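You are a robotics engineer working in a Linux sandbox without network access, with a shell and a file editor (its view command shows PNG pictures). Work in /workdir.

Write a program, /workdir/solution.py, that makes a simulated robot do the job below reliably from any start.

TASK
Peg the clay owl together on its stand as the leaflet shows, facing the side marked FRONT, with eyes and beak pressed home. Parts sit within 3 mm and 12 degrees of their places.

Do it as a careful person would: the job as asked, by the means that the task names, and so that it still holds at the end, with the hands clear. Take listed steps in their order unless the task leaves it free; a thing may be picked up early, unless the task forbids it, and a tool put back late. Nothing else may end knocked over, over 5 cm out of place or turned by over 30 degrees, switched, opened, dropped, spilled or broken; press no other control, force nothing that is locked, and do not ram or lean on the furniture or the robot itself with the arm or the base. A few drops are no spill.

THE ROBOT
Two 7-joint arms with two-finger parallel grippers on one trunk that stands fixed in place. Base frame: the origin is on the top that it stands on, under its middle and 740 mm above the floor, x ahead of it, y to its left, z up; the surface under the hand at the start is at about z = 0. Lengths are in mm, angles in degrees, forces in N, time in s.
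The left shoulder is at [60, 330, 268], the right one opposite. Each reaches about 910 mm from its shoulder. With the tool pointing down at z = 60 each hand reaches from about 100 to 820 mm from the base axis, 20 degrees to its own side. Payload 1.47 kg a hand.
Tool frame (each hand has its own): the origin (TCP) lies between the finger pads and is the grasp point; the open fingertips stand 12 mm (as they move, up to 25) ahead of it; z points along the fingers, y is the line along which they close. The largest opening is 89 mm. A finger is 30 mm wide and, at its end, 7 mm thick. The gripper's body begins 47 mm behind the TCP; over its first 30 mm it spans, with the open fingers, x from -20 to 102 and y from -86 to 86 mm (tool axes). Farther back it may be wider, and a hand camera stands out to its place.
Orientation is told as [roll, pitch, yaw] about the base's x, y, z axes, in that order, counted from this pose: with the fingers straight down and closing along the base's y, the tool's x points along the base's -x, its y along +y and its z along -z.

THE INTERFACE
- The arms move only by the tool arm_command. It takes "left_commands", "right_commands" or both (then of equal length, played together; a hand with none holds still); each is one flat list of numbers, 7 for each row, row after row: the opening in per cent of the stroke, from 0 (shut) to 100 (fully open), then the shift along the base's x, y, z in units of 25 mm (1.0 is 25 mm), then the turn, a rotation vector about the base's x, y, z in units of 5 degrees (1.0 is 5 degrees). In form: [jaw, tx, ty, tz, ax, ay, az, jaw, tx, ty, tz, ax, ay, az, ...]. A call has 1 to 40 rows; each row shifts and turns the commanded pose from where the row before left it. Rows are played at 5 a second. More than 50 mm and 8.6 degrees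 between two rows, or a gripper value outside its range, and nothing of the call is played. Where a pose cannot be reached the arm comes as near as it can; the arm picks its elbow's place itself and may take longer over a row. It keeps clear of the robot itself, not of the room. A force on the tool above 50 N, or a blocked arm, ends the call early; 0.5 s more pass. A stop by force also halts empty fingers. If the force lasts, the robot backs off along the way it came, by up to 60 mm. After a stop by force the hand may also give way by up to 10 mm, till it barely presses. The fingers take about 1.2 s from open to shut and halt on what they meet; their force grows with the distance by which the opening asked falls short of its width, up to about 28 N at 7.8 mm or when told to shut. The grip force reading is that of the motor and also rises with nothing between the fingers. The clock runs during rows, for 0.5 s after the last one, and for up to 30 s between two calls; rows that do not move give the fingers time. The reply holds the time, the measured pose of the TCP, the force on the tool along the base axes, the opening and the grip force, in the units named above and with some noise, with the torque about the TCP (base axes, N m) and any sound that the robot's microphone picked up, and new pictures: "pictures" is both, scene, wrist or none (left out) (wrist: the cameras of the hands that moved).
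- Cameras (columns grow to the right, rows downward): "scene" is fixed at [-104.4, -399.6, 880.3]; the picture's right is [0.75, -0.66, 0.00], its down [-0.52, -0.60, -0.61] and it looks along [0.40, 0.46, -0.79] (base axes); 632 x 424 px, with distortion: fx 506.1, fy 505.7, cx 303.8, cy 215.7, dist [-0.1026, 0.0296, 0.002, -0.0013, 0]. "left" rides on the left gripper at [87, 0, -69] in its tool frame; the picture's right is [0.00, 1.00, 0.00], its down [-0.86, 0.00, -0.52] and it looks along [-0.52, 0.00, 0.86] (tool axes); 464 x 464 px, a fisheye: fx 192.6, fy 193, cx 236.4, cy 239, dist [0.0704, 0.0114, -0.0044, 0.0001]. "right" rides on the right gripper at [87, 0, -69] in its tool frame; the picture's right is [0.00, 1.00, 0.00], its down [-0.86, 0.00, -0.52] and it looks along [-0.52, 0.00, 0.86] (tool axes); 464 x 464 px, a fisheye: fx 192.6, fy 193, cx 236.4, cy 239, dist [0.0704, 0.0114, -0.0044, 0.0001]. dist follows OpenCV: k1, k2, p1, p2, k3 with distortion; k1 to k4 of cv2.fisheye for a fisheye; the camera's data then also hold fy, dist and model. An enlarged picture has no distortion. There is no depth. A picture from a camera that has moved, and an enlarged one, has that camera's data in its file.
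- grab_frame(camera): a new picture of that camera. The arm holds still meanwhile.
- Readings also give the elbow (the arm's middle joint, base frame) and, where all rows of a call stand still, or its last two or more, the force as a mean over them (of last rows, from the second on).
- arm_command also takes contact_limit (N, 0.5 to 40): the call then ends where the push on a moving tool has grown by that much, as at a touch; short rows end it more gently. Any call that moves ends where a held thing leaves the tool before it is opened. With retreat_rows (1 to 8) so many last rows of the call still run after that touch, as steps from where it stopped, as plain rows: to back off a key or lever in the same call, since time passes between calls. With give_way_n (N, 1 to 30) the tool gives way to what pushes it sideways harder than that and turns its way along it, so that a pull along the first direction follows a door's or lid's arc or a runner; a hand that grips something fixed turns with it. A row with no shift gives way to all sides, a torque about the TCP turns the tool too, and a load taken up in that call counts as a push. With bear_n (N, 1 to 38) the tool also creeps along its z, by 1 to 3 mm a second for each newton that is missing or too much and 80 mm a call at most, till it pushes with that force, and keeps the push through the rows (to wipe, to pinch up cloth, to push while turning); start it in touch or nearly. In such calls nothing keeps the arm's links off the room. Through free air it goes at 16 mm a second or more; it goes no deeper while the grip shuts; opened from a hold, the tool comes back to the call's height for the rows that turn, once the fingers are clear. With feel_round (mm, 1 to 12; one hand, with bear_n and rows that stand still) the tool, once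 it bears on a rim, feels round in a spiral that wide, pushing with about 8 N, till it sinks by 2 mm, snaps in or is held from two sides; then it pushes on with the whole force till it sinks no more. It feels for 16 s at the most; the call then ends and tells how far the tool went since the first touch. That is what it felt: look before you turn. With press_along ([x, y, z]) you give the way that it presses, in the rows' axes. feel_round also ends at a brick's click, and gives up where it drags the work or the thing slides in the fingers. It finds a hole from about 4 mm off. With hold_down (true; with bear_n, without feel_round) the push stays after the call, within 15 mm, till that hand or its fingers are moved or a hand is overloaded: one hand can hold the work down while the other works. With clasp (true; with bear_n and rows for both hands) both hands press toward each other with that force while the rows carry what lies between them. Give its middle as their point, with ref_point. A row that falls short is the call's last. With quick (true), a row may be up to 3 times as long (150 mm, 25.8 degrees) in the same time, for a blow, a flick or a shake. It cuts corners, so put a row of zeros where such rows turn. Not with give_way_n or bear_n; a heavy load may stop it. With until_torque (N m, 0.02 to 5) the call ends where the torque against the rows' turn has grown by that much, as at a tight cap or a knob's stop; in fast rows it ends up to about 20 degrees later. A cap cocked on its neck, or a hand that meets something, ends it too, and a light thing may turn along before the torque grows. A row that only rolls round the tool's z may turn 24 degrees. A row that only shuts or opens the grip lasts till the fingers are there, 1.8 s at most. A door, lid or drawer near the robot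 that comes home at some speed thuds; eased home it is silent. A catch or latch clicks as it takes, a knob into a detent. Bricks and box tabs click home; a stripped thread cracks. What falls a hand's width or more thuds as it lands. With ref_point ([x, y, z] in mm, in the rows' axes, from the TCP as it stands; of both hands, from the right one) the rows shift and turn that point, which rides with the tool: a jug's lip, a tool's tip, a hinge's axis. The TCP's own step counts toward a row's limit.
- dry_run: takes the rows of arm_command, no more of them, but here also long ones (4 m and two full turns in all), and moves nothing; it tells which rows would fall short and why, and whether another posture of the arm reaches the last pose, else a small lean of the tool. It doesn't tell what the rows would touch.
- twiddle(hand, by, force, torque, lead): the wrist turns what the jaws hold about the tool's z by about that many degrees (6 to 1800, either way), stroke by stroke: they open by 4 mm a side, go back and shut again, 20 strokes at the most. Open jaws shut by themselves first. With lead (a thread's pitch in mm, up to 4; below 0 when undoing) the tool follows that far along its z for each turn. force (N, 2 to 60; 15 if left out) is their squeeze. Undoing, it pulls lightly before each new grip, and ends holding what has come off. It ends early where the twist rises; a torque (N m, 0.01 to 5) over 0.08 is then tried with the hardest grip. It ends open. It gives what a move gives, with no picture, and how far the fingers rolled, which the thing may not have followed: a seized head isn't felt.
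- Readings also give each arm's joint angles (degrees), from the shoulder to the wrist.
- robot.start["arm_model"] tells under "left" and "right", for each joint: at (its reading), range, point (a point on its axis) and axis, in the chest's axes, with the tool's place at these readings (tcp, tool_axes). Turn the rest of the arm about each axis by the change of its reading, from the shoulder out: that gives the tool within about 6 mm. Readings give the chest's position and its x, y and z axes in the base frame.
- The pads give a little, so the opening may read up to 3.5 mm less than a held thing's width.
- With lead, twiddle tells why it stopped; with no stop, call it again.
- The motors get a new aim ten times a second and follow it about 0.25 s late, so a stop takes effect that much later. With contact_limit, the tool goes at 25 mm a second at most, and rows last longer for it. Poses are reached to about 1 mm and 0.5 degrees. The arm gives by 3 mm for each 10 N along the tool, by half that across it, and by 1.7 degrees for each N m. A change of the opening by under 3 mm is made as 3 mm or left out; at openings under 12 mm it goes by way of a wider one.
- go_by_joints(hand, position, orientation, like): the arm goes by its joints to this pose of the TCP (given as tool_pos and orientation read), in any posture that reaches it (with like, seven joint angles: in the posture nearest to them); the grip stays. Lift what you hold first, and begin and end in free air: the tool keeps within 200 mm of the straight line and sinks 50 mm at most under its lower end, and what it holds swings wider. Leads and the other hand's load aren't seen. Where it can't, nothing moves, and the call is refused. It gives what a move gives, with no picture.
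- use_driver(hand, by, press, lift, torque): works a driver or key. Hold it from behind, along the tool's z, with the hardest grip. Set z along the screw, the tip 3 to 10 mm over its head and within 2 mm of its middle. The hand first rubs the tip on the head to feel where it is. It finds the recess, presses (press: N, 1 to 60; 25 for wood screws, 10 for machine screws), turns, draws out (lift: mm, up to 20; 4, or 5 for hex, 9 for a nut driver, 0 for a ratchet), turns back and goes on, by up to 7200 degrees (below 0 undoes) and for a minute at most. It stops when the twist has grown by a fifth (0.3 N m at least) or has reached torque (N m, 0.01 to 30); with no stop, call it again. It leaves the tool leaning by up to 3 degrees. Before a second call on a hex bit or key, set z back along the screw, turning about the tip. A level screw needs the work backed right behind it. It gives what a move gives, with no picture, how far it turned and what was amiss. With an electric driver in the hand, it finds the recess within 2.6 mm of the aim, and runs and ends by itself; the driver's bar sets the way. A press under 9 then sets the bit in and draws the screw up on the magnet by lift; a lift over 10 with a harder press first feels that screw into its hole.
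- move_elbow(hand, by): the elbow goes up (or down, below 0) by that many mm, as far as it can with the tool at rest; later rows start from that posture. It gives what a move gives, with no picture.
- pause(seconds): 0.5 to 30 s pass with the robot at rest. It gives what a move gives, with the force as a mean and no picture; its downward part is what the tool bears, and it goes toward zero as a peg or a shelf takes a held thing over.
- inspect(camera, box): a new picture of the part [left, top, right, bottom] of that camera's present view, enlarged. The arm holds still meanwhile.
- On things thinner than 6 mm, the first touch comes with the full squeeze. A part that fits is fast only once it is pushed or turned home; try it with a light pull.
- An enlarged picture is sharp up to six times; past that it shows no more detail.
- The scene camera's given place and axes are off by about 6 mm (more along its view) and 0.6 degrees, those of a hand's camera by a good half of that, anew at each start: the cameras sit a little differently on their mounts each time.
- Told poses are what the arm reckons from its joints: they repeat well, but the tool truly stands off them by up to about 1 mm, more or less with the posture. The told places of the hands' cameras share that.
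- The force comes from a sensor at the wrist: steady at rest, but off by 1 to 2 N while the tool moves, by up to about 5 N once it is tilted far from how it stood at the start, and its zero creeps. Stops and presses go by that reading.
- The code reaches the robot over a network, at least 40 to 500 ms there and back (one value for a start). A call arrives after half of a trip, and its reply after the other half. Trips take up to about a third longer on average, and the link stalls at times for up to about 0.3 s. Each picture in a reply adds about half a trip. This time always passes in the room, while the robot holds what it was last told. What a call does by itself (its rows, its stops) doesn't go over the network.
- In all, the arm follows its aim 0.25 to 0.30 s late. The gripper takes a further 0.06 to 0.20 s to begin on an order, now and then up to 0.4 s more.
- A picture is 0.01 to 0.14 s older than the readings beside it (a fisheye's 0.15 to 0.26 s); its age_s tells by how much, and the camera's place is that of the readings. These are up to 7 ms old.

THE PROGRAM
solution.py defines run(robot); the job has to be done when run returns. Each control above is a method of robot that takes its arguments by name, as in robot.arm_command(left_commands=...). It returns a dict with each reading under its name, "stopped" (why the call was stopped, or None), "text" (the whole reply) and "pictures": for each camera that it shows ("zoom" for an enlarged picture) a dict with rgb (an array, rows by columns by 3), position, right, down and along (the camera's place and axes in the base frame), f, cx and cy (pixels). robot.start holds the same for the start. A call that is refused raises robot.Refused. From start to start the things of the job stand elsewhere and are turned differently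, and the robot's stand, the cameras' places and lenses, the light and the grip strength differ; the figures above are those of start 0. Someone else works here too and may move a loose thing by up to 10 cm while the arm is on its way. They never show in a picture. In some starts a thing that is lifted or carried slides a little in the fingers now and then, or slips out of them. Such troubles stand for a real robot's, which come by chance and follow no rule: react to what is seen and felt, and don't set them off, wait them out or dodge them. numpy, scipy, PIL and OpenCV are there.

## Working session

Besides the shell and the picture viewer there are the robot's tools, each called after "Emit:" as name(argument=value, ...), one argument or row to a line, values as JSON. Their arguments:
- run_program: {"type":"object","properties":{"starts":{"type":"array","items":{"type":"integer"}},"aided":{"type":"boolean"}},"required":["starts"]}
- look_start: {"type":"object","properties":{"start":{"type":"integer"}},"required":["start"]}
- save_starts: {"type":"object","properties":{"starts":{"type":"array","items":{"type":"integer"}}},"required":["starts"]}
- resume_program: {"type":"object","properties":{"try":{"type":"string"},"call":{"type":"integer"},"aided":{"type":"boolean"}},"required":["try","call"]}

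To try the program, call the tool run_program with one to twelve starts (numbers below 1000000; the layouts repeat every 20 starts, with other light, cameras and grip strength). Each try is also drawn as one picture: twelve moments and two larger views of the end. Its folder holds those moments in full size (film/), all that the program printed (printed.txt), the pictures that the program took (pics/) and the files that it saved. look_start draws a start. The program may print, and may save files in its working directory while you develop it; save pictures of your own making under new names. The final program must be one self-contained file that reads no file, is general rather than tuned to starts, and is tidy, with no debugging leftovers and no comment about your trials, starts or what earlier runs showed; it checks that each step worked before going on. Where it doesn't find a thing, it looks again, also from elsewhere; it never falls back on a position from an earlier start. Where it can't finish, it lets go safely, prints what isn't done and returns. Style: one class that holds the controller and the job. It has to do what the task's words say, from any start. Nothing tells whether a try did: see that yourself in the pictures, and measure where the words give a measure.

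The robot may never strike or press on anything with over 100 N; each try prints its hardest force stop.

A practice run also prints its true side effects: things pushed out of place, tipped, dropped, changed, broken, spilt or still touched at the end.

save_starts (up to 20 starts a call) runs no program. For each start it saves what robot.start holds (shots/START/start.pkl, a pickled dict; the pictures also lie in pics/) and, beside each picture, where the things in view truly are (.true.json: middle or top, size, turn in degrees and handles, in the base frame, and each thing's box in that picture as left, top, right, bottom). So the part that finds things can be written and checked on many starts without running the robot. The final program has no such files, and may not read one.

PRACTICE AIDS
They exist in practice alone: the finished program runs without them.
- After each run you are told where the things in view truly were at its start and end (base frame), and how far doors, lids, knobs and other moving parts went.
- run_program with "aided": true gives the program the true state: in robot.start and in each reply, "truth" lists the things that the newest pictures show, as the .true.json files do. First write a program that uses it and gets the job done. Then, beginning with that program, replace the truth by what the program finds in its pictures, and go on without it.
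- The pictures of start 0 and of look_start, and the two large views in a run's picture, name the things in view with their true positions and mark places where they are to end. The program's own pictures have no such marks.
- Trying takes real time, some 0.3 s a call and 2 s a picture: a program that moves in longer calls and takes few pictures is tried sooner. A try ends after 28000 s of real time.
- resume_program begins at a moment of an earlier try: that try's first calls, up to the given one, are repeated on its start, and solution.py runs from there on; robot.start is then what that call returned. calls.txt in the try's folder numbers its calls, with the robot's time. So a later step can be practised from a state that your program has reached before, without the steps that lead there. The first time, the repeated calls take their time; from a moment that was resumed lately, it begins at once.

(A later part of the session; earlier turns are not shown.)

```bash
cd /workdir; sed -n 1,330p src/h_builder.py
```

```text
class OwlBuilder:
    """Finds the parts, plans the arms' moves and pegs the owl together."""

    def __init__(self, robot):
        self.robot, self.reply = robot, robot.start
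        self.random = np.random.default_rng(1)
        self.jaws = {hand: 100.0 for hand in HANDS}
        self.held = {hand: None for hand in HANDS}
        self.things, self.walls, self.wall_solids, self.obstacles, self.strains = [], [], [], [], {}
        self.edges, self.setbacks, self.layings, self.meeting, self.snapped = None, [], 0, False, False
        pictures = robot.start["pictures"]
        self.gains = {camera: white_balance(picture["rgb"]) for camera, picture in pictures.items()}
        self.lenses = {hand: lens_of(pictures[hand]) for hand in HANDS}
        self.told_mounts = {hand: inverse(self.tool(hand)) @ camera_pose(pictures[hand]) for hand in HANDS}
        self.mounts = {hand: np.eye(4) for hand in HANDS}

    # ------------------------------------------------------------ readings and plain moves

    def tool(self, hand):
        return tool_pose(self.reply, hand)

    def joints(self, hand):
        return np.array(self.reply[hand + "_joint angles"], float)

    def width(self, hand):
        return self.reply[hand + "_width"]

    def force(self, hand):
        return np.array(self.reply[hand + "_force"], float)

    def place(self, thing, T):
        """Notes a thing's new pose; the parts that it carries go along."""
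        for part in self.things:
            if part.step and part.step.carrier == thing.kind:
                self.place(part, T @ inverse(thing.T) @ part.T)
        thing.T = T

    def note(self, reply):
        """Takes in new readings (after a slip, once the jaws have shut); tells whether the call ran to its end."""
        self.reply = self.robot.pause(seconds=1.5) if "left the tool" in str(reply["stopped"]) else reply
        self.snapped |= "snap" in str(reply.get("heard"))
        for hand, thing in self.held.items():
            if thing:
                self.place(thing, self.tool(hand) @ thing.grip)
        if reply["stopped"]: LOG("STOP", reply["stopped"][:90])  #DEV
        if "out of reach" in reply["text"]: LOG("SHORT", [l for l in reply["text"].split("\n") if "reach" in l or "angles" in l])  #DEV
        return not reply["stopped"] and "out of reach" not in reply["text"]

    def rows(self, hand, way, step):
        """Rows that take the tool straight from pose to pose, so many mm in each."""
        rows, A = [], self.tool(hand)
        for B in np.reshape(way, (-1, 4, 4)):
            shift, turned = B[:3, 3] - A[:3, 3], turn_vector(B[:3, :3] @ A[:3, :3].T)
            count = int(max(1, np.ceil(norm(shift) / step), np.ceil(norm(turned) / 8)))
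            rows += [[self.jaws[hand], *shift / count / 25, *turned / count / 5]] * count
            A = B
        return rows

    def can_follow(self, hand, way):
        reply = self.robot.dry_run(**{hand + "_commands": np.ravel(self.rows(hand, way, 30)[:40]).tolist()})
        if "would fall short" in reply["text"]: LOG("DRY", reply["text"][:250])  #DEV
        return "would meet" not in reply["text"]

    def move(self, hand, way, step=30.0, rest=0, **options):
        """Moves the tool along a way, then holds it for some rows; tells whether nothing stopped it."""
        rows = self.rows(hand, way, step) + [[self.jaws[hand]] + [0] * 6] * rest
        return all(self.note(self.robot.arm_command(**{hand + "_commands": np.ravel(rows[i:i + 40]).tolist()}, **options))
                   for i in range(0, len(rows), 40))

    def shift(self, hand, *shifts, **options):
        """Shifts the tool's aim by one vector after the other."""
        return self.move(hand, [shifted(self.tool(hand), by) for by in np.cumsum(shifts, 0)], **options)

    def bear(self, hand, force, rest=2):
        """Shifts the aim of a tool that is in touch, so that the force on it comes closer to the given one."""
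        self.shift(hand, (self.force(hand) - force) * ARM_GIVE, step=2, rest=rest)

    def load(self, hand):
        """The downward force on a tool at rest."""
        self.note(self.robot.pause(seconds=1))
        return -self.reply.get(hand + "_mean force", self.force(hand))[2]

    def set_jaws(self, hand, opening):
        wanted = float(np.clip(100 * opening / STROKE, 0, 100))
        if wanted != self.jaws[hand]:
            self.jaws[hand] = wanted
            self.move(hand, [], rest=3)

    # ------------------------------------------------------------ keeping clear

    def named(self, kind):
        return next((thing for thing in self.things if thing.kind == kind), None)

    def standing(self, but=None):
        """The known things that are in no hand."""
        return [t for t in self.things if t is not but and all(t is not h for h in self.held.values())]

    def map_obstacles(self):
        self.strains = {}
        self.obstacles = self.walls + TRUNK_BOXES
        for thing in self.standing():
            if thing.kind == "leaflet":
                self.obstacles.append(box(thing.T @ spin(Y * 28), (-2, -215, 0), (300, 215, 303)))
            elif thing.shape.grips:
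                self.obstacles.append(box(thing.T, thing.shape.hull.min(0), thing.shape.hull.max(0)))
            else:
                self.obstacles += [box(thing.T, p.middle - p.half, p.middle + p.half) for p in thing.shape.pieces[:3]]

    def on_tool(self, hand):
        """Balls that cover a hand and what it holds."""
        balls, thing = hand_balls(self.width(hand)), self.held[hand]
        return np.r_[[[*apply(thing.grip, thing.shape.middle), thing.shape.reach]], balls] if thing else balls

    def ball_room(self, centres, radii, floor):
        """The least room that balls keep from the obstacles and from a height."""
        distance, low = centres[..., 2] - floor, max(floor + 10, (centres[..., 2] - radii).min() - 30)
        for block in self.obstacles:
            if block.top > low:
                distance = np.minimum(distance, box_distance(block, centres))
        return (distance - radii).min(-1)

    def room(self, hand, joints, working=False, other=None):
        """The room that an arm has to spare in each of some postures, also toward its limits and singular postures.

        At work the hand itself is checked elsewhere; on the way it keeps above all loose things, and clear
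        of the other arm, which has the given postures or stands as it does."""
        centres, radii, links = arm_balls(hand, joints, hand_balls(24) if working else self.on_tool(hand))
        outer = (links >= 2) & (links < (8 if working else 9))
        margins = np.select([links == 8, links == 6], [10, 12 if working else 22], 32)
        room = [self.ball_room(centres[:, outer], (radii + margins)[outer], 10 if working else FLIGHT_FLOOR),
                2 * (joint_room(np.atleast_2d(joints)) - 12), 300 * (agility(hand, joints) - 0.095)]
        for link, (first, last), gap in SELF_GAPS:
            a, b = links == link, (first <= links) & (links <= last)
            room.append(2 * (ball_gap(centres[:, a], radii[a], centres[:, b], radii[b]) - gap))
        theirs, their_radii, their_links = arm_balls(OTHER[hand], self.joints(OTHER[hand]) if other is None else other,
                                                     self.on_tool(OTHER[hand]))
        for our_last, their_last, gap in [(8, 8, 42)] if not working else MEETING_GAPS if self.meeting else [(8, 1, 42)]:
            a, b = links <= our_last, their_links <= their_last
            room.append(ball_gap(centres[:, a], radii[a], theirs[:, b].reshape(-1, 3), np.tile(their_radii[b], len(theirs))) - gap)
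        return np.min(room, 0)

    def strain(self, hand, joints, working=False, other=None):
        """How awkward postures are; inf where they cannot be taken."""
        room, sag = self.room(hand, joints, working, other), elbow_sag(hand, joints)
        wound = (joints[:, 2] / 115) ** 4 + 2 * (joints[:, 5] < 0)
        return np.where((room > 0) & (sag < 65), 4 * ramp(room, 30, 0) ** 2 + (sag / 28) ** 2 + wound, np.inf)

    def try_sweeps(self, hand, starts, ends):
        """The postures in which the arm ends as its tool goes the way of some sweeps, and what each costs."""
        count = int((np.abs(ends - starts) * JOINT_EFFORT).max() / 4) + 3
        track = np.r_[starts[None], follow(hand, starts, tool_of(hand, np.linspace(starts, ends, count)[1:]))]
        room = self.room(hand, track.reshape(-1, 7)).reshape(count, -1)
        free = (room >= np.minimum(np.maximum.accumulate(room) - 2, 0)).all(0) & (room[-1] > 0)
        free &= np.abs(np.diff(track, axis=0)).max((0, 2)) < 15
        cost = 0.5 + norm((ends - starts) * JOINT_EFFORT) / 60 + 2 * ramp(room[count // 5:], 25, 0).max(0)
        return track[-1], np.where(free, cost, np.inf)

    def route(self, hand, goals, costs, judge):
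        """Sweeps that take the tool to where one of the goal postures has it, and the arm to a posture that the judge likes.

        The arm places its elbow itself, by the least motion of its joints; so a tree of foreseen postures is grown."""
        nodes = [Record(joints=self.joints(hand), cost=0, legs=[], tried=np.zeros(len(goals)))]
        spurned = np.zeros(len(goals))
        for attempt in range(14):
            joints = np.array([node.joints for node in nodes])
            hope = norm((joints[:, None] - goals) * JOINT_EFFORT) / 60 + [0.5 * node.cost + node.tried for node in nodes]
            hope += costs + spurned + self.random.normal(0, 0.3 + 0.1 * attempt, hope.shape)
            starts, chosen = np.unravel_index(np.argsort(hope, axis=None)[:16], hope.shape)
            ends, spent = self.try_sweeps(hand, joints[starts], goals[chosen])
            total = spent + costs[chosen] + [nodes[i].cost for i in starts]
            if total.min() < np.inf:
                total[total < np.inf] += judge(ends[total < np.inf])
            if total.min() < np.inf:
                k = total.argmin()
                return nodes[starts[k]].legs + [(joints[starts[k]], goals[chosen[k]])]
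            for i, k in zip(starts, chosen):
                nodes[i].tried[k] = 100
            spurned += 0.6 * attempt * (norm((goals[:, None] - goals[chosen]) * JOINT_EFFORT).min(1) < 70)
            share = self.random.uniform(0.1, 1, (8, len(starts), 1))
            aims = (joints[starts] + share * (goals[chosen] - joints[starts])).reshape(-1, 7)
            aims += self.random.normal(0, 18 + 2 * attempt, aims.shape) / JOINT_EFFORT
            aims = aims[self.strain(hand, aims) < np.inf][:20]
            if len(aims):
                starts = norm((joints[:, None] - aims) * JOINT_EFFORT).argmin(0)
                for i, aim, end, cost in zip(starts, aims, *self.try_sweeps(hand, joints[starts], aims)):
                    if cost < np.inf:
                        nodes.append(Record(joints=end, cost=nodes[i].cost + cost, legs=nodes[i].legs + [(joints[i], aim)],
                                            tried=np.zeros(len(goals))))
        LOG("no route", hand, len(nodes), len(goals))  #DEV
        return None

    def go(self, hand, goals, costs, judge):
        """Takes an arm through free air to about one of some postures; tells whether it got there."""
        for _ in range(4):
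            legs = self.route(hand, goals, costs, judge)
            if not legs:
                return False
            for i, leg in enumerate(legs):
                way = sweep(hand, *leg)
                track = follow(hand, self.joints(hand), way)[:, 0]
                if i and self.room(hand, track).min() < -4 or not self.move(hand, way, step=48, rest=1):
                    break
                if np.abs(track[-1] - self.joints(hand)).max() > 8: LOG("QERR", hand, leg[0].round(), track[-1].round(), (self.joints(hand) - track[-1]).round(), self.room(hand, track).min())  #DEV
            else:
                if judge(self.joints(hand)[None])[0] < np.inf:
                    return True
        return False

    def go_to_any(self, options, other=None):
        """Takes a hand to one of its tool poses, given as {hand: (poses, costs)}; gives the hand, or None."""
        found = []
        for hand, (poses, costs) in options.items():
            joints, which = postures(hand, poses, 18, 18, 40)
            costs = np.asarray(costs)[which] + (elbow_sag(hand, joints) / 28) ** 2
            hope = costs + norm((joints - self.joints(hand)) * JOINT_EFFORT) / 60
            order = np.argsort(hope)[:1500]
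            strain = self.strain(hand, joints[order], other=other) if len(order) else np.zeros(0)
            order, strain = order[strain < np.inf][:300], strain[strain < np.inf][:300]
            if len(order):
                found.append(((hope[order] + strain).min(), hand, joints[order], costs[order] + strain / 2))
        for _, hand, goals, costs in sorted(found, key=lambda f: f[0]):
            if self.go(hand, goals, costs, partial(self.strain, hand, other=other)):
                return hand
        return None

    def make_way(self, hand, other):
        """Parks an arm clear of the given postures of the other one, on its own side if it can."""
        places = list(product((150, 280, 400, 520), (260, 360, 460), (240, 380, 500), range(-135, 136, 45)))
        poses = [pose((x, -y * SIDE[hand], z), turn(Z * yaw) @ TOOL_DOWN) for x, y, z, yaw in places]
        if self.go_to_any({hand: (poses, [-y / 100 for _, y, _, _ in places])}, other):
            return True
        goals, judge = self.random.normal(self.joints(hand), 30, (500, 7)), partial(self.strain, hand, other=other)
        goals = goals[judge(goals) < np.inf]
        return len(goals) and self.go(hand, goals, tool_of(hand, goals)[:, 1, 3] * SIDE[hand] / 100, judge)

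    def track(self, hand, joints, way):
        """The postures, as (steps, N, 7), in which an arm at work follows a way from N given ones, and their strain."""
        steps = [T for A, B in zip(way, way[1:]) for T in straight(A, B, 25, 8)]
        track = np.r_[joints[None], follow(hand, joints, steps)]
        strain = self.strain(hand, track.reshape(-1, 7), True).reshape(len(track), -1).max(0)
        return track, np.where(np.abs(np.diff(track, axis=0)).max((0, 2)) < 20, strain, np.inf)

    def tracks_out(self, hand, way):
        """All tracks on which an arm can follow a way out into open air, and their strain."""
        joints = postures(hand, way[0], 8)[0]
        joints = joints[self.strain(hand, joints, True) < np.inf] if len(joints) else joints
        if not len(joints):
            return None, np.array([np.inf])
        track, strain = self.track(hand, joints, way)
        centres, radii, links = arm_balls(hand, track[-1], np.zeros((0, 4)))
        high = self.ball_room(centres[:, links >= 5], radii[links >= 5] + 32, FLIGHT_FLOOR) > 0
        return track, np.where(high, strain, np.inf)

    def stage(self, hand, way):
        """Takes the hand to the outer end of a way, in a posture from which it can follow the way in."""
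        self.map_obstacles()
        track, strain = self.tracks_out(hand, way)
        if strain.min() == np.inf:
            return False
        track, strain, other = track[:, strain < np.inf], strain[strain < np.inf], OTHER[hand]
        likely = track[:, np.argmin(strain + norm((track[-1] - self.joints(hand)) * JOINT_EFFORT) / 60)]
        for attempt in range(1 if self.meeting else 3):
            if attempt == 2:
                self.make_way(hand, None)
            if attempt or self.crowds(hand, likely):
                swept = np.r_[likely, np.linspace(self.joints(hand), likely[-1], 5)]
                if not (self.make_way(other, swept) or self.make_way(other, likely)):
                    continue
            if self.go(hand, track[-1], strain / 2, lambda joints: self.track(hand, joints, way[::-1])[1]):
                inward = self.track(hand, self.joints(hand)[None], way[::-1])[0][:, 0]
                return (not self.crowds(hand, inward) or self.make_way(other, inward)) and self.can_follow(hand, way[::-1])
        return False

    def crowds(self, hand, track):
        """Whether the other arm is in the way of any of these postures."""
        centres, radii, _ = arm_balls(hand, track, self.on_tool(hand))
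        theirs, their_radii, links = arm_balls(OTHER[hand], self.joints(OTHER[hand]), self.on_tool(OTHER[hand]))
        return not self.meeting and ball_gap(centres, radii, theirs[0, links >= 2], their_radii[links >= 2]).min() < 55

    # ------------------------------------------------------------ looking

    def view_of(self, camera, picture):
        T = camera_pose(picture)
        if camera in HANDS:
            T = pose((self.tool(camera) @ self.told_mounts[camera])[:3, 3], T[:3, :3]) @ self.mounts[camera]
        return Record(rgb=np.float32(picture["rgb"] * self.gains[camera]), T=T, lens=lens_of(picture), hand=camera,
                      robot=robot_solids(self.reply) + [(np.eye(4), TRUNK.pieces)], slack=(0.6, 0.06), shown=None)

    def camera(self, hand):
        return Record(T=self.tool(hand) @ self.told_mounts[hand] @ self.mounts[hand], lens=self.lenses[hand])

    def frame(self, hand):
        return self.view_of(hand, self.robot.grab_frame(camera=hand)["pictures"][hand])

    def zoom(self, hand, point, size):
        """An enlarged view of what lies within so many mm about a point."""
        camera = self.camera(hand)
        half = np.clip(np.arctan(size / 2 / norm(point - camera.T[:3, 3])) * camera.lens.K[0, 0], 38, 130)
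        middle = np.clip(project(camera, point), half, 464 - half)
        edges = np.r_[middle - half, middle + half].round().astype(int).tolist()
        return self.view_of(hand, self.robot.inspect(camera=hand, box=edges)["pictures"]["zoom"])

    def sees(self, hand, point, solids, farthest=420):
        camera = self.camera(hand).T
        way = point - camera[:3, 3]
        return (norm(way) < farthest and angle_between(way, camera[:3, 2]) < 45
                and not hidden(camera[:3, 3], point + 12 * all_round(6), robot_solids(self.reply), 6).any()
                and not hidden(camera[:3, 3], point[None], solids).any())

    def aim(self, points, earlier=(), hands=HANDS, heights=(52, 75), distance=250, but=None, other=None):
        """Brings a free hand's camera to where it sees the points from a new side; gives that hand, or None."""
        self.map_obstacles()
        points = np.atleast_2d(points)
        hands = [hand for hand in hands if not self.held[hand]]
        solids = as_solids(t for t in self.things if t is not but) + [(np.eye(4), TRUNK.pieces)]
        solids += robot_solids(self.reply, [hand for hand in HANDS if hand not in hands])
        sides = []
        for around, height in product(np.arange(0, 360, 15) + self.random.uniform(0, 15), heights):
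            side = turn(Z * around) @ turn(-Y * height) @ X
            cost = 25 * hidden(points[0] + side * distance, points, solids, 1.0, 3.0).mean()
            for view in earlier:
                cost += 12 * ramp(abs(unit(view.T[:3, 3] - points[0]) @ side), 0.4, 1) ** 2
            sides.append((cost, side))
        sides.sort(key=lambda s: s[0])
        for chosen, reach in ((sides[:len(sides) // 2], distance), (sides, 1.4 * distance)):
            cameras = np.array([pose(points[0] + side * reach, turn_onto(Z, -side)) for _, side in chosen])
            cameras = (cameras[:, None] @ CAMERA_TURNS).reshape(-1, 4, 4)
            costs = np.repeat([cost for cost, _ in chosen], len(CAMERA_TURNS))
```

```bash
cd /workdir; sed -n 331,600p src/h_builder.py
```

```text
            hand = self.go_to_any({h: (cameras @ inverse(self.told_mounts[h]), costs) for h in hands}, other)
            if hand:
                return hand
        return None

    def look_round(self, point, size, count, views=(), **options):
        """Adds enlarged views of a point, from different sides, till there are so many."""
        views = list(views)
        for _ in range(count - len(views)):
            hand = self.aim(point, views, **options)
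            if hand:
                views.append(self.zoom(hand, point, size))
        return views

    # ------------------------------------------------------------ learning what is where

    def find_room(self, frames):
        """Finds the walls, the stand, the leaflet and the peg blocks, as far as they are not known."""
        self.edges, (left_wall, right_wall) = table_edges(frames)
        (_, right), (far, left) = self.edges
        spans = (((far - 8, -2000, -50), (2000, 2000, 2000)),
                 ((-2000, left - 5, -50), (2000, 2000, 2000 if left_wall else 60)),
                 ((-2000, -2000, -50), (2000, right + 5, 2000 if right_wall else 60)))
        self.walls = [box(np.eye(4), *span) for span in spans]
        self.wall_solids = [(np.eye(4), [piece(corners(*span), None) for span in spans])]
        self.find_fixtures(frames)

    def find_fixtures(self, frames):
        for kind in FOOTPRINTS:
            T = None if self.named(kind) else find_fixture(kind, frames, self.standing(), self.edges)
            if T is not None:
                self.things.append(new_thing(kind, T, (8, 8, 0.25, 0.1, 0.1, 4)))

    def fit_fixture(self, thing, views, turns, mounts=None):
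        """Fits a large thing closely, trying it turned in so many ways."""
        trials = [new_thing(thing.kind, thing.T @ spin(Z * 360 * k / turns), thing.doubt) for k in range(turns)]
        for trial in trials:
            trial.mounts = mounts and dict(mounts)
            adjust([trial], views, self.standing(thing), (14, 9, 6, 3, 2, 1, 1), trial.mounts)
        best = max(trials, key=lambda trial: trial.agreement)
        LOG("fixture", thing.kind, best.T[:3, 3], [round(t.agreement, 2) for t in trials])  #DEV
        if not mounts: SHOW(thing.kind, views, [best])  #DEV
        if best.agreement > 0.4:
            thing.T, thing.agreement = best.T, best.agreement
            if mounts:
                mounts.update(best.mounts)

    def finger_view(self, hand):
        """A camera's view of its own fingertips, as if the hand were high above the room."""
        view = self.zoom(hand, apply(self.tool(hand), (15, 0, 5)), 135)
        view.T, view.slack, view.robot = ALOFT @ inverse(self.tool(hand)) @ view.T, (0.15, 0.05), []
        return view

    def calibrate(self):
        """Measures the stand, and by it and the fingers how each camera sits on its hand."""
        stand, views, close = self.named("stand"), [], []
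        self.mounts = {hand: np.eye(4) for hand in HANDS}
        for hand in HANDS:
            self.set_jaws(hand, STROKE)
            own = []
            for count, heights in ((2, (60, 85)), (4, (38, 50))):
                own = self.look_round(apply(stand.T, 45 * Z), 200, count, own, hands=[hand], heights=heights, but=stand)
                close.append(self.finger_view(hand))
            views += own
            self.make_way(hand, None)
        self.fit_fixture(stand, views, 4, self.mounts)
        for view in views + close:
            view.T = view.T @ self.mounts[view.hand]
        fingers = Record(shape=FINGER_SIDES, T=ALOFT, doubt=(0.01, 0.01))
        adjust([stand, fingers], views + close, self.standing(stand), (4, 3, 2, 1, 1), self.mounts)
        SHOW("calib", views + close, [stand, fingers]) if not setattr(fingers, "kind", "stand") else 0; LOG("fingers", fingers.agreement, stand.T[:3, 3])  #DEV
        LOG("mounts", [(m[:3, 3], turn_vector(m[:3, :3])) for m in self.mounts.values()])  #DEV
        return stand.agreement > 0.6

    def overlook(self, spread):
        """Wide views of the whole table from above."""
        frames = []
        (_, right), (far, left) = self.edges
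        for hand, y in (("left", min(left - 250, 280)), ("right", max(right + 250, -280))):
            for x in (170, far - 300):
                point = np.array([x, y, 0]) + self.random.uniform(-spread, spread, 3) * [1, 2, 0]
                if self.aim(point, hands=[hand], heights=(80,), distance=380):
                    frames.append(self.frame(hand))
        return frames

    def in_sight(self, frame, points, farthest, but=None):
        eye, solids = frame.T[:3, 3], frame.robot + as_solids(t for t in self.things if t is not but)
        return ((angle_between(points - eye, frame.T[:3, 2]) < 58) & (norm(points - eye) < farthest)
                & ~hidden(eye, points, solids, 3, 25))

    def search(self, earlier):
        """More wide views, of the places that the earlier ones show least."""
        (_, right), (far, left) = self.edges
        places = np.array(list(product(np.arange(0, far - 20, 30), np.arange(right + 30, min(left, 600), 30), [10])))
        near, frames = np.exp(-(norm(places[:, None] - places) / 90) ** 2), []
        odds = np.where(hidden(np.array([100, 0, 900]), places, as_solids(self.things)), 0.05, 1)
        for _ in range(4):
            shown = sum(self.in_sight(frame, places, 520) for frame in earlier + frames)
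            k = (near @ (odds * 0.2 ** shown) * self.random.uniform(0.8, 1, len(places))).argmax()
            odds *= 1 - 0.9 * near[k]
            hand = self.aim(places[k], heights=(80, 55), distance=380)
            frames += [self.frame(hand)] if hand else []
        return frames

    def missing(self):
        kinds = [step.kind for step in STEPS]
        return [kind for kind in SHAPES if sum(t.kind == kind for t in self.things) < kinds.count(kind)]

    def spots(self, frames):
        """Places where wide views show clay that belongs to no known thing, the likeliest first."""
        spots = []
        for frame in frames:
            for patch in patches(from_above(frame), self.things, 5):
                place = patch.place[:2]
                if (place > np.maximum(self.edges[0] + 15, (-60, -900))).all() and (place < self.edges[1] - 20).all():
                    spot = next((s for s in spots if s.colour == patch.colour
                                 and off_line(patch, s.place) < 12 + 0.4 * np.sqrt(s.area)), None)
                    if spot is None:
                        spots.append(spot := Record(**vars(patch), lines=[], views=[]))
                    spot.lines.append(patch)
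                    place = crossing(spot.lines)
                    spot.place = place if 0 < place[2] < 130 else min(spot.lines, key=lambda p: p.way[2]).place
                    spot.area = np.median([p.area for p in spot.lines])
        for spot in spots:
            smear = spot.area < 900 and distance_to(as_solids(self.supports()), spot.place) < 12
            spot.odds = min(spot.area, 300) * min(len(spot.lines), 3) / (1 if spot.colour != "grey" else 20 if smear else 2)
        return sorted(spots, key=lambda spot: -spot.odds)

    def supports(self):
        return [t for t in self.things if t.kind in ("stand", "low block", "tall block")]

    def new_eye_signs(self, views, z):
        parts = as_solids(t for t in self.things if t.shape.grips)
        return [sign for sign in eye_signs(views, z) if distance_to(parts, sign.place) > 3]

    def guesses_at(self, spot, seen, kinds):
        """Kinds and poses of parts that may lie at a spot, going by the patches seen in each of its views."""
        for sign in self.new_eye_signs(spot.views, spot.place[2]) if "eye" in kinds and spot.area < 1200 else ():
            if norm(sign.place - spot.place) < 35:
                yield from product(["eye"], sign.poses)
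        sets = [s for s in product(*[s[:4] for s in seen if s]) if len(s) > 1]
        if sets:
            lines = min(sets, key=lambda s: sum(off_line(p, crossing(s)) + 0.1 * off_line(p, spot.place) for p in s))
            area = max(p.area for p in lines)
            kinds.sort(key=lambda k: abs(np.log(SHAPES[k].area / area))
                       + 3 * np.mean([SHAPES[k].colour != p.colour for p in lines]))
            yield from first_guesses(kinds, spot.views, self.things, crossing(lines), area, self.random)

    def look_at(self, spot, waiting):
        """Adds a view of a spot from a new side; the waiting spots share the look."""
        hand = self.aim(spot.place + 8 * Z, spot.views)
        for s in [spot] + waiting if hand else ():
            sight = self.camera(hand).T[:3, 3] - s.place
            if s is spot or (len(s.views) < 2 and len(s.lines) > 1 and unit(sight)[2] > 0.7
                             and self.sees(hand, s.place + 15 * Z, as_solids(self.things))
                             and all(angle_between(sight, v.T[:3, 3] - s.place) > 30 for v in s.views)):
                s.views.append(self.zoom(hand, s.place, 50 + np.sqrt(s.area)))

    def examine(self, spot, waiting):
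        """Looks closely at a spot, from more sides where it is not clear, and takes in the parts that lie there."""
        for count, enough in ((2, 0.8), (3, 0.7), (5, 0.55)):
            while kinds := [kind for kind in self.missing() if (SHAPES[kind].colour == "grey") == (spot.colour == "grey")]:
                for _ in range(count - len(spot.views)):
                    self.look_at(spot, waiting)
                seen = [[p for p in patches(view, self.things, 1.5, spot.place[2])
                         if (p.colour == "grey") == (spot.colour == "grey") and p.area > 70
                         and off_line(p, spot.place) < 20 + 0.4 * np.sqrt(spot.area)] for view in spot.views]
                thing = best_fit(self.guesses_at(spot, seen, kinds), spot.views, self.things)
                if thing: LOG("examine", spot.place, spot.colour, round(spot.area), len(spot.views), (thing.kind, round(thing.agreement, 2), middle_of(thing), round(angle_between(thing.T[:3, 2], Z)), lowest(thing.shape, thing.T).round(1))); SHOW("examine", spot.views, [thing])  #DEV
                if thing and thing.agreement > enough:
                    self.take_in(thing, spot.views)
                elif thing and thing.agreement > 0.3 or count == 2 and any(seen):
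                    break
                else:
                    return

    def take_in(self, thing, views):
        """Adds a part to the known things; the body's front is told by its dots."""
        height = lowest(thing.shape, thing.T)
        if abs(height) < 2.4:
            thing.T = shifted(thing.T, -Z * height * 0.8)
        if thing.shape.twins == 0:
            thing.T = min((thing.T @ spin(Z * a) for a in range(180)), key=lambda T: abs(T[2, 0]))
        self.things.append(thing)
        for _ in range(4) if thing.kind == "body" else ():
            sides = thing.T, thing.T @ spin(Z * 180)
            front, back = ([c - 1.1 for c in (breast_contrast(T, view) for view in views) if c] for T in sides)
            LOG("dots", np.round(front, 2), np.round(back, 2))  #DEV
            if max(front + back, default=0) > 0.03:
                thing.T = sides[int(sum(back) > sum(front))]
                break
            views = self.look_round(middle_of(thing), 100, len(views) + 1, views, heights=(40,), but=thing)
        thing.step = next((step for step in STEPS if not self.seated(step) and self.sits(thing, step)), None)

    def gather(self, frames=()):
        """Looks for the parts whose places are not known, from new places each time."""
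        earlier = []
        for attempt in range(5):
            if not self.missing():
                return
            frames = self.search(earlier) if attempt % 3 else frames if frames and not attempt else self.overlook(25 * attempt)
            earlier += frames
            for frame in frames:
                self.unmoved(frame)
            self.find_fixtures(frames)
            spots = []
            for thing in self.supports():
                if not thing.agreement or attempt and "eye" in self.missing():
                    views = self.look_round(middle_of(thing), 2.3 * thing.shape.reach, 2 + attempt, distance=300, but=thing)
                    spots += self.new_eye_signs(views, 30)[:4]
                    if not thing.agreement:
                        self.fit_fixture(thing, views, 2 // thing.shape.twins)
            spots += self.spots(frames)[:18]
            LOG("spots", [(s.place.round(), s.colour, round(s.area), len(s.lines)) for s in spots])  #DEV
            while spots:
                spot = spots.pop(0)
                if all(norm(middle_of(t) - spot.place) > 0.6 * t.shape.reach for t in self.things if t.shape.grips):
                    self.examine(spot, spots[:12])

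    def forget(self, thing):
        LOG("forget", thing.kind)  #DEV
        self.things = [t for t in self.things if t is not thing]

    def unmoved(self, frame):
        """Forgets the loose things that a wide view shows to be gone; tells whether all are still there."""
        gone = []
        for thing in self.standing():
            points = apply(thing.T, thing.shape.core)
            shown = self.in_sight(frame, points, 25 * thing.shape.reach, thing)
            bare = likeness(sample(frame.rgb, project(frame, points)[None])[0], "green") > 0.5
            if thing.step is None and thing.kind != "stand" and (bare & shown).sum() > 0.35 * len(points):
                gone.append(thing)
        for thing in gone:
            self.forget(thing)
        return not gone

    def get_bearings(self):
        """Learns the room and the cameras' mounts, and finds all parts; tells whether the stand was found."""
        frames = [self.view_of(camera, picture) for camera, picture in self.robot.start["pictures"].items()]
        self.find_room(frames)
        for attempt in range(3):
            if self.named("stand") and self.calibrate():
                frames = self.overlook(0)
                self.forget(self.named("leaflet"))
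                self.find_room(frames + [self.view_of("scene", self.robot.start["pictures"]["scene"])])
                self.gather(frames)
                return True
            frames += self.overlook(30 * attempt)
            self.things = []
            self.find_room(frames)
        return False
```

```bash
cd /workdir; sed -n 1,330p src/i_handling.py
```

```text
    # ------------------------------------------------------------ planning grasps

    def lying_site(self, thing):
        poses = twins_of(thing.shape, thing.T) if thing.shape.twins == 0 else [thing.T]
        return new_site(thing.shape, poses, self.solids_near(thing.T, thing), stays=thing.step is not None)

    def seat_site(self, thing, step):
        """A part's seat; at a cost, the hand need only have room to bring it somewhat short of it."""
        seat = self.seat_of(step)
        out = seat[:3, 2] * (step.slide + 10) - seat[:3, 1] * (4 if step.kind == "wing" else 0)
        shorts = {"eye": [(0, 0)], "beak": [(0, 0), (1.3, 5)]}.get(step.kind, [(0, 0), (2, 2.4), (4, 5), (6, 14)])
        poses, costs, outs = zip(*[(T @ pose(Z * short), cost, out - seat[:3, 2] * short)
                                   for short, cost in shorts for T in twins_of(thing.shape, seat)])
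        return new_site(thing.shape, poses, self.solids_near(seat, thing), costs, outs, play=3)

    def seat_of(self, step):
        return self.named(step.carrier).T @ step.seat

    def solids_near(self, T, but):
        near = [t for t in self.standing(but) if norm(middle_of(t) - T[:3, 3]) < 180 + t.shape.reach]
        near.sort(key=lambda t: norm(middle_of(t) - T[:3, 3]))
        return as_solids(near) + [(np.eye(4), TRUNK.pieces)] + self.wall_solids

    def way_out(self, tool, out, balls, points, solids):
        """A free way for the hand from a pose, first by the given shift and then on into open air."""
        hover = shifted(tool, out)
        ways = [Z, unit(Z - tool[:3, 2]), -tool[:3, 2]] + list(unit(ring(1, 1, 8)))
        stages = np.array([shifted(hover, way * length) for length in (5, 30, 55, 80, 110, 150) for way in ways])
        centres = balls[:, :3] @ tool[:3, :3].T + stages[:, None, :3, 3]
        for stage in stages[self.ball_room(centres, balls[:, 3] + 16, FLIGHT_FLOOR) > 0][:8]:
            if gaps(points, straight(hover, stage, 12), solids).min() > 1.5:
                return [tool, hover, stage]
        return None

    def least_strain(self, hand, tool):
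        """About how awkward it is for an arm to work with its tool at a pose; more so where that has failed."""
        key = hand, np.round(tool[:3, 1:] * (10, 10, 0.035)).astype(int).tobytes()
        if key not in self.strains:
            joints = postures(hand, tool)[0]
            self.strains[key] = self.strain(hand, joints, True).min() if len(joints) else np.inf
        return self.strains[key] + self.wariness(hand, tool)

    def wariness(self, hand, tool):
        return sum(0.5 + 6 * ramp(norm(np.divide(apart(tool, T), (60, 30))), 1, 0.3) for h, T in self.setbacks if h == hand)

    def access(self, hand, grasp, site, limit, thorough):
        """The best way for a hand to get to a site with a grasp, if that costs less than the limit."""
        costs, best = rough_costs(site, [grasp])[0], None
        for k in np.argsort(costs):
            if costs[k] >= limit:
                break
            found = Record(cost=costs[k] + (0 if site.partner else self.least_strain(hand, site.poses[k] @ grasp.tool)))
            if thorough and found.cost < limit:
                if (hand, grasp.key, k) not in site.checked:
                    site.checked[hand, grasp.key, k] = self.close_check(hand, grasp, site, k)
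                found = site.checked[hand, grasp.key, k]
            if found and found.cost < limit:
                best, limit = found, found.cost - 0.7
        return best

    def close_check(self, hand, grasp, site, k):
        """Checks all the way to one pose of a site, and finds how wide the jaws may open there."""
        tool, width, part = site.poses[k] @ grasp.tool, grasp.width, [(site.poses[k], site.shape.pieces)]
        if site.partner:
            return parting(site.shape, new_grasp(inverse(ALOFT) @ tool, width), site.partner)
        passage = [shifted(tool, site.outs[k] * share) for share in (0, 0.1, 0.25, 0.45, 0.7, 1)]
        least = width + max(grasp.play, site.play)
        points = hand_points(width, least, True)
        if gaps(points, tool, site.solids)[0] + grasp.slack < LEAST_GAP:
            return None
        gap = gaps(points, passage, site.solids).min()
        if min(gap, gaps(hand_points(least, least, True), passage, part).min()) + grasp.slack < LEAST_GAP:
            return None
        middle = apply(inverse(grasp.tool), site.shape.middle)
        balls = np.r_[hand_balls(least + 7), WRIST_BALLS, np.zeros((0, 4)) if site.stays else [[*middle, site.shape.reach]]]
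        load = np.c_[apply(inverse(grasp.tool), site.shape.hull), np.zeros(len(site.shape.hull))]
        moving, solids = (points, site.solids + part) if site.stays else (np.r_[points, load], site.solids)
        way = self.way_out(tool, site.outs[k], balls, moving, solids)
        if way is None:
            return None
        opening = next((wide for wide in (least + 7, least + 4, least + 2) if min(gap, 1.9) - 0.1
                        < gaps(hand_points(width, wide, True), passage, site.solids).min()), least)
        strain = self.tracks_out(hand, way)[1]
        cost = (site.costs[k] + gap_cost(gap + grasp.slack) + strain.min() + 6 * ramp((strain < np.inf).sum(), 5, 1)
                + self.wariness(hand, tool) + sight_cost(passage[4], middle, site.solids))
        return Record(cost=cost, way=way, opening=opening, T=site.poses[k])

    def serve(self, hand, grasp, sites, limit, thorough):
        """How a grasp serves at all of some sites, if that costs less than the limit."""
        found = Record(cost=grasp.cost, hand=hand, grasp=grasp, accesses=[])
        for site in sites:
            access = self.access(hand, grasp, site, limit - found.cost, thorough)
            if not access:
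                return None
            found.cost += access.cost
            found.accesses.append(access)
        return found

    def best_grasp(self, options, sites, hands, limit):
        """The hand and grasp that serve best at all of some sites, or None."""
        best = None
        for first in range(0, len(options), 24):
            batch = [g for g in options[first:first + 24] if g.bound < limit]
            for site in sites:
                batch = [g for g, costs in zip(batch, rough_costs(site, batch)) if g.cost + costs.min() < limit]
            for grasp, hand in product(batch, hands):
                found = self.serve(hand, grasp, sites, limit, False) and self.serve(hand, grasp, sites, limit, True)
                if found:
                    best, limit = found, found.cost - 0.7
        return best

    def plan(self, thing, step):
        """How to pick a part up: for its seat, else for passing it to the other hand, else for laying it down elsewhere."""
        self.map_obstacles()
        shape, source, seat = thing.shape, self.lying_site(thing), self.seat_site(thing, step)
        options, laying = grasps(shape, thing.T), LAYING_COST * (1 + (self.layings + (step.kind == "beak")) / 2)
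        best = self.best_grasp(options, [seat, source], HANDS, UTMOST_COST)
        if best: best.how = "direct"  #DEV
        for hand in HANDS if not best or best.cost > PASSING_COST + 6 else ():
            plain = self.best_grasp(options, [source], [hand], 45)
            takers = grasps(shape, self.seat_of(step))
            for _ in range(6) if plain else ():
                limit = (best.cost - 1 if best else 50) - PASSING_COST
                taker = self.best_grasp(takers, [seat], [OTHER[hand]], limit - plain.cost)
                if not taker:
                    break
                giver = self.best_grasp(options, [passing_site(shape, taker.grasp), source], [hand], limit - taker.cost)
                if giver:
                    best = Record(**{**vars(giver), "cost": giver.cost + taker.cost + PASSING_COST})
                    best.how = "pass"  #DEV
                takers = [g for g in takers if norm(np.divide(apart(g.tool, taker.grasp.tool), (14, 35))) > 1]
            if plain and (not best or plain.cost + laying < best.cost):
                best = Record(**{**vars(plain), "cost": plain.cost + laying})
                best.how = "lay"  #DEV
        if not best or best.cost > laying + 10:
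            options = sorted(options + grasps(shape, thing.T, makeshift_pinches), key=lambda g: g.bound)
            narrow = new_site(shape, source.poses, source.solids, 4, play=3)
            plain = self.best_grasp(options, [narrow], HANDS, best.cost - laying if best else 45)
            if plain: plain.how = "makeshift"  #DEV
            best = Record(**{**vars(plain), "cost": plain.cost + laying}) if plain else best
        return best

    def free_places(self, thing):
        """Places on the table with room round them, the best first."""
        stand = self.named("stand").T[:3, 3]
        places = np.array(list(product(np.arange(150, 560, 30.0), np.arange(-480, 481, 30.0), [10])))
        room = distance_to(as_solids(self.standing(thing)) + [(np.eye(4), TRUNK.pieces)], places)
        wide = self.ball_room((places + 150 * Z)[:, None], 0, -100)
        arms = np.min([norm(places[:, :2] - shoulder(hand)[:2]) for hand in HANDS], 0)
        worth = np.minimum(room, 90) + np.minimum(wide, 200) / 3 + np.minimum(arms, 300) / 3 - norm(places - stand) / 30
        worth += self.random.uniform(0, 15, len(worth))
        return [p[:2] for p in places[np.argsort(-worth)][room[np.argsort(-worth)] > thing.shape.reach + 15]]

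    # ------------------------------------------------------------ handling parts

    def holds(self, hand):
        """Whether the part is still between the jaws; if not, its place is no longer known."""
        thing = self.held[hand]
        if thing and self.width(hand) < 1.2:
            LOG("LOST", thing.kind, self.width(hand))  #DEV
            self.held[hand] = None
            self.forget(thing)
        return self.held[hand] is not None

    def hold_of(self, hand):
        """The grasp that a hand has on its part, as last seen."""
        thing, width = self.held[hand], round(self.width(hand) + 0.5)
        part = [(ALOFT @ thing.grip, thing.shape.pieces)]
        play = next((play for play in (3, 5, 8, 12, 20, 30)
                     if gaps(hand_points(width + play, width + play, True), ALOFT, part)[0] > 0.4 or width + play > 70), 45)
        return new_grasp(inverse(thing.grip), width, 0, min(play, 81 - width), 0.9)

    def refit(self, thing, views, doubt, carrier=None):
        """Fits a part, and what is to carry it, anew to fresh views; tells whether it was found (None: it is hidden)."""
        trials = [new_thing(thing.kind, thing.T, doubt)]
        if carrier:
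            trials.append(new_thing(carrier.kind, carrier.T, (0.9, 0.05) if carrier.kind == "stand" else (0.9, 2)))
        others = [t for t in self.things if t is not thing and t is not carrier]
        adjust(trials, views, others, (3.5, 2.5, 1.5, 1, 0.7, 0.5, 0.5))
        if trials[0].seen < 25:
            LOG("  hidden", thing.kind)  #DEV
            return None
        if trials[0].agreement < (0.7 if len(views) > 1 else 0.45):
            known = others + trials[1:]
            guesses = first_guesses([thing.kind], views, known, middle_of(thing), 2 * thing.shape.area, self.random, thing.T)
            found = best_fit(guesses, views, known)
            LOG("  sought", round(trials[0].agreement, 2), found and round(found.agreement, 2))  #DEV
            if found and found.agreement > max(trials[0].agreement + 0.1, 0.45 if len(views) > 1 else 0.8):
                trials[0].T = nearest_twin(thing.shape, found.T, thing.T)
                adjust(trials, views, others, (1.5, 1, 0.7, 0.5))
        LOG("  refit", thing.kind, len(views), [(round(t.agreement, 2), t.seen) for t in trials], *misfit(thing.shape, trials[0].T, thing.T)); SHOW(thing.kind, views, trials)  #DEV
        if trials[0].agreement < (0.45 if len(views) > 1 else 0.3):
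            return False
        if carrier and trials[1].agreement > 0.3:
            self.place(carrier, trials[1].T)
        self.place(thing, trials[0].T)
        for hand in HANDS:
            if self.held[hand] is thing:
                thing.grip = inverse(self.tool(hand)) @ thing.T
        return True

    def close_up(self, hand, thing):
        view = self.zoom(hand, middle_of(thing), 2 * thing.shape.reach + 25)
        view.slack = (0.15, 0.03)
        return view

    def approach(self, hand, way):
        """Takes a hand to the last halt on its way in; whatever comes of it, the next try is to differ."""
        self.setbacks.append((hand, way[0]))
        if not self.stage(hand, way):
            LOG("  NOSTAGE")  #DEV
            return False
        if self.move(hand, way[2]) and self.move(hand, way[1], rest=2, contact_limit=10):
            return True
        self.move(hand, way[2], step=8)
        return False

    def close_on(self, hand, thing, hover, tool):
        """Brings the open jaws round a part and shuts them; tells whether they hold it."""
        self.move(hand, [hover, tool], step=3, contact_limit=6)
        LOG("  down", self.tool(hand)[:3, 3] - tool[:3, 3], self.reply[hand + "_force"])  #DEV
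        if apart(self.tool(hand), tool)[0] > 2.5:
            return False
        opening = self.width(hand)
        self.set_jaws(hand, 0)
        LOG("  width", self.width(hand), self.reply[hand + "_force"], self.reply[hand + "_grasp_force"])  #DEV
        if self.width(hand) < 1.2:
            self.set_jaws(hand, opening)
            return False
        if self.held[OTHER[hand]]:
            self.held[OTHER[hand]] = None
            self.set_jaws(OTHER[hand], self.width(OTHER[hand]) + 11)
        self.held[hand], thing.grip = thing, inverse(self.tool(hand)) @ thing.T
        return True

    def ease_out(self, hand, top):
        """Pulls steadily on the held part till it comes free of a top at some height; the grip is renewed as it creeps."""
        thing = self.held[hand]
        for _ in range(5):
            width = round(self.width(hand))
            self.bear(hand, 0 * Z)
            self.held[hand] = None
            self.set_jaws(hand, width + 8)
            spare = apply(self.tool(hand), hand_points(width, width, False)[:, :3])[:, 2].min() - top - 1
            if not self.close_on(hand, thing, self.tool(hand), shifted(self.tool(hand), -min(spare, 6) * Z)):
                return
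            start = self.tool(hand)[2, 3]
            for _ in range(16):
                self.bear(hand, -13 * Z, rest=15)
                risen = self.tool(hand)[2, 3] - start
                LOG("  ease", round(risen, 1), self.force(hand), self.force(OTHER[hand]), self.width(hand))  #DEV
                if not self.holds(hand) or risen > 15:
                    return
                if risen > 5 and self.force(hand)[2] < -4:
                    break
        self.held[hand] = None
        self.set_jaws(hand, self.width(hand) + 8)

    def hold_down(self, hand, block, passage):
        """Presses on a peg block with shut fingers, clear of the other hand's passage; gives the way back out, or None."""
        part, width = self.held[OTHER[hand]], round(self.width(OTHER[hand]))
        balls, into = hand_balls(width + 8), inverse(block.T)
        swept = np.concatenate([np.c_[apply(into @ T, balls[:, :3]), balls[:, 3]] for T in passage])
        solids = [(T, hand_pieces(width + 16)) for T in passage] + self.solids_near(block.T, block)
        options = bearings(block.shape, apply(into, middle_of(part)), swept)
        self.set_jaws(hand, 0)
        for _ in range(4):
            self.map_obstacles()
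            self.obstacles += [box(passage[0], (-60, -70, -150), (60, 70, 0)), box(passage[0], (0, -35, -130), (125, 35, -45))]
            plan = self.best_grasp(options, [new_site(block.shape, [block.T], solids, 0, 20 * Z, play=0, stays=True)], [hand], 45)
            LOG("  HOLD", plan and (plan.cost, plan.accesses[0].way[0][:3, 2], apply(into @ plan.accesses[0].way[0], 25 * Z)))  #DEV
            if plan and self.approach(hand, way := plan.accesses[0].way):
                self.move(hand, shifted(way[0], -3 * Z), step=3, contact_limit=4)
                for force in (14, 24, 28, 28, 28):
                    self.bear(hand, force * Z)
                    LOG("  bearing", self.force(hand), self.tool(hand)[:3, 3] - way[0][:3, 3])  #DEV
                return way
        return None

    def unplug(self, hand, hover, tare):
        """Frees the held part if it sticks in a peg block, which the other hand then holds down; failing that, lets go."""
        thing, tool, other = self.held[hand], self.tool(hand), OTHER[hand]
        for block in self.supports():
            if block.kind == "stand" or distance_to(as_solids([block]), apply(thing.T, -11 * Z)) > -0.5:
                continue
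            self.shift(hand, 13 * Z, step=3)
            load = self.load(hand) - tare
            LOG("  load", round(load, 2))  #DEV
            if load < 0.8 or not self.holds(hand):
                return
            self.move(hand, tool, step=3, contact_limit=6)
            self.meeting = True
            way = self.hold_down(other, block, (tool, hover))
            if way:
                self.ease_out(hand, apply(block.T, block.shape.hull)[:, 2].max())
                for _ in range(2):
                    self.bear(other, 0 * Z)
                self.shift(other, 20 * Z, step=5)
                self.move(other, way[2], rest=1)
            else:
                self.held[hand] = None
                self.set_jaws(hand, self.width(hand) + 8)
            self.meeting = False
            self.set_jaws(other, STROKE)
            self.map_obstacles()
            self.make_way(other, None)

    def take(self, hand, thing, access):
        """Picks a part up from where it lies."""
        tool, hover, stage = access.way
        self.set_jaws(hand, access.opening)
        self.setbacks.append((hand, tool))
        if not self.stage(hand, access.way) or not self.unmoved(self.frame(hand)):
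            return
        before = apply(inverse(thing.T), apply(tool, 20 * Z))
        there = (self.move(hand, [stage, hover], rest=2, contact_limit=10)
                 and self.refit(thing, [self.close_up(hand, thing)], (0.8, 0.8, 0.3, 0.5, 0.5, 1.5)) is not False)
        shift = apply(thing.T, before) - apply(tool, 20 * Z)
        if there and norm(shift) < 3.5 and differ(thing.shape, thing.T, access.T) < 5:
            tare = self.load(hand)
            if self.close_on(hand, thing, shifted(hover, shift), shifted(tool, shift)):
                self.unplug(hand, hover, tare)
        self.move(hand, hover, step=8)
        self.move(hand, stage, rest=2)
        if self.holds(hand):
            self.refit(thing, [self.close_up(hand, thing)], (0.5, 2.5))
        else:
            self.forget(thing)
```

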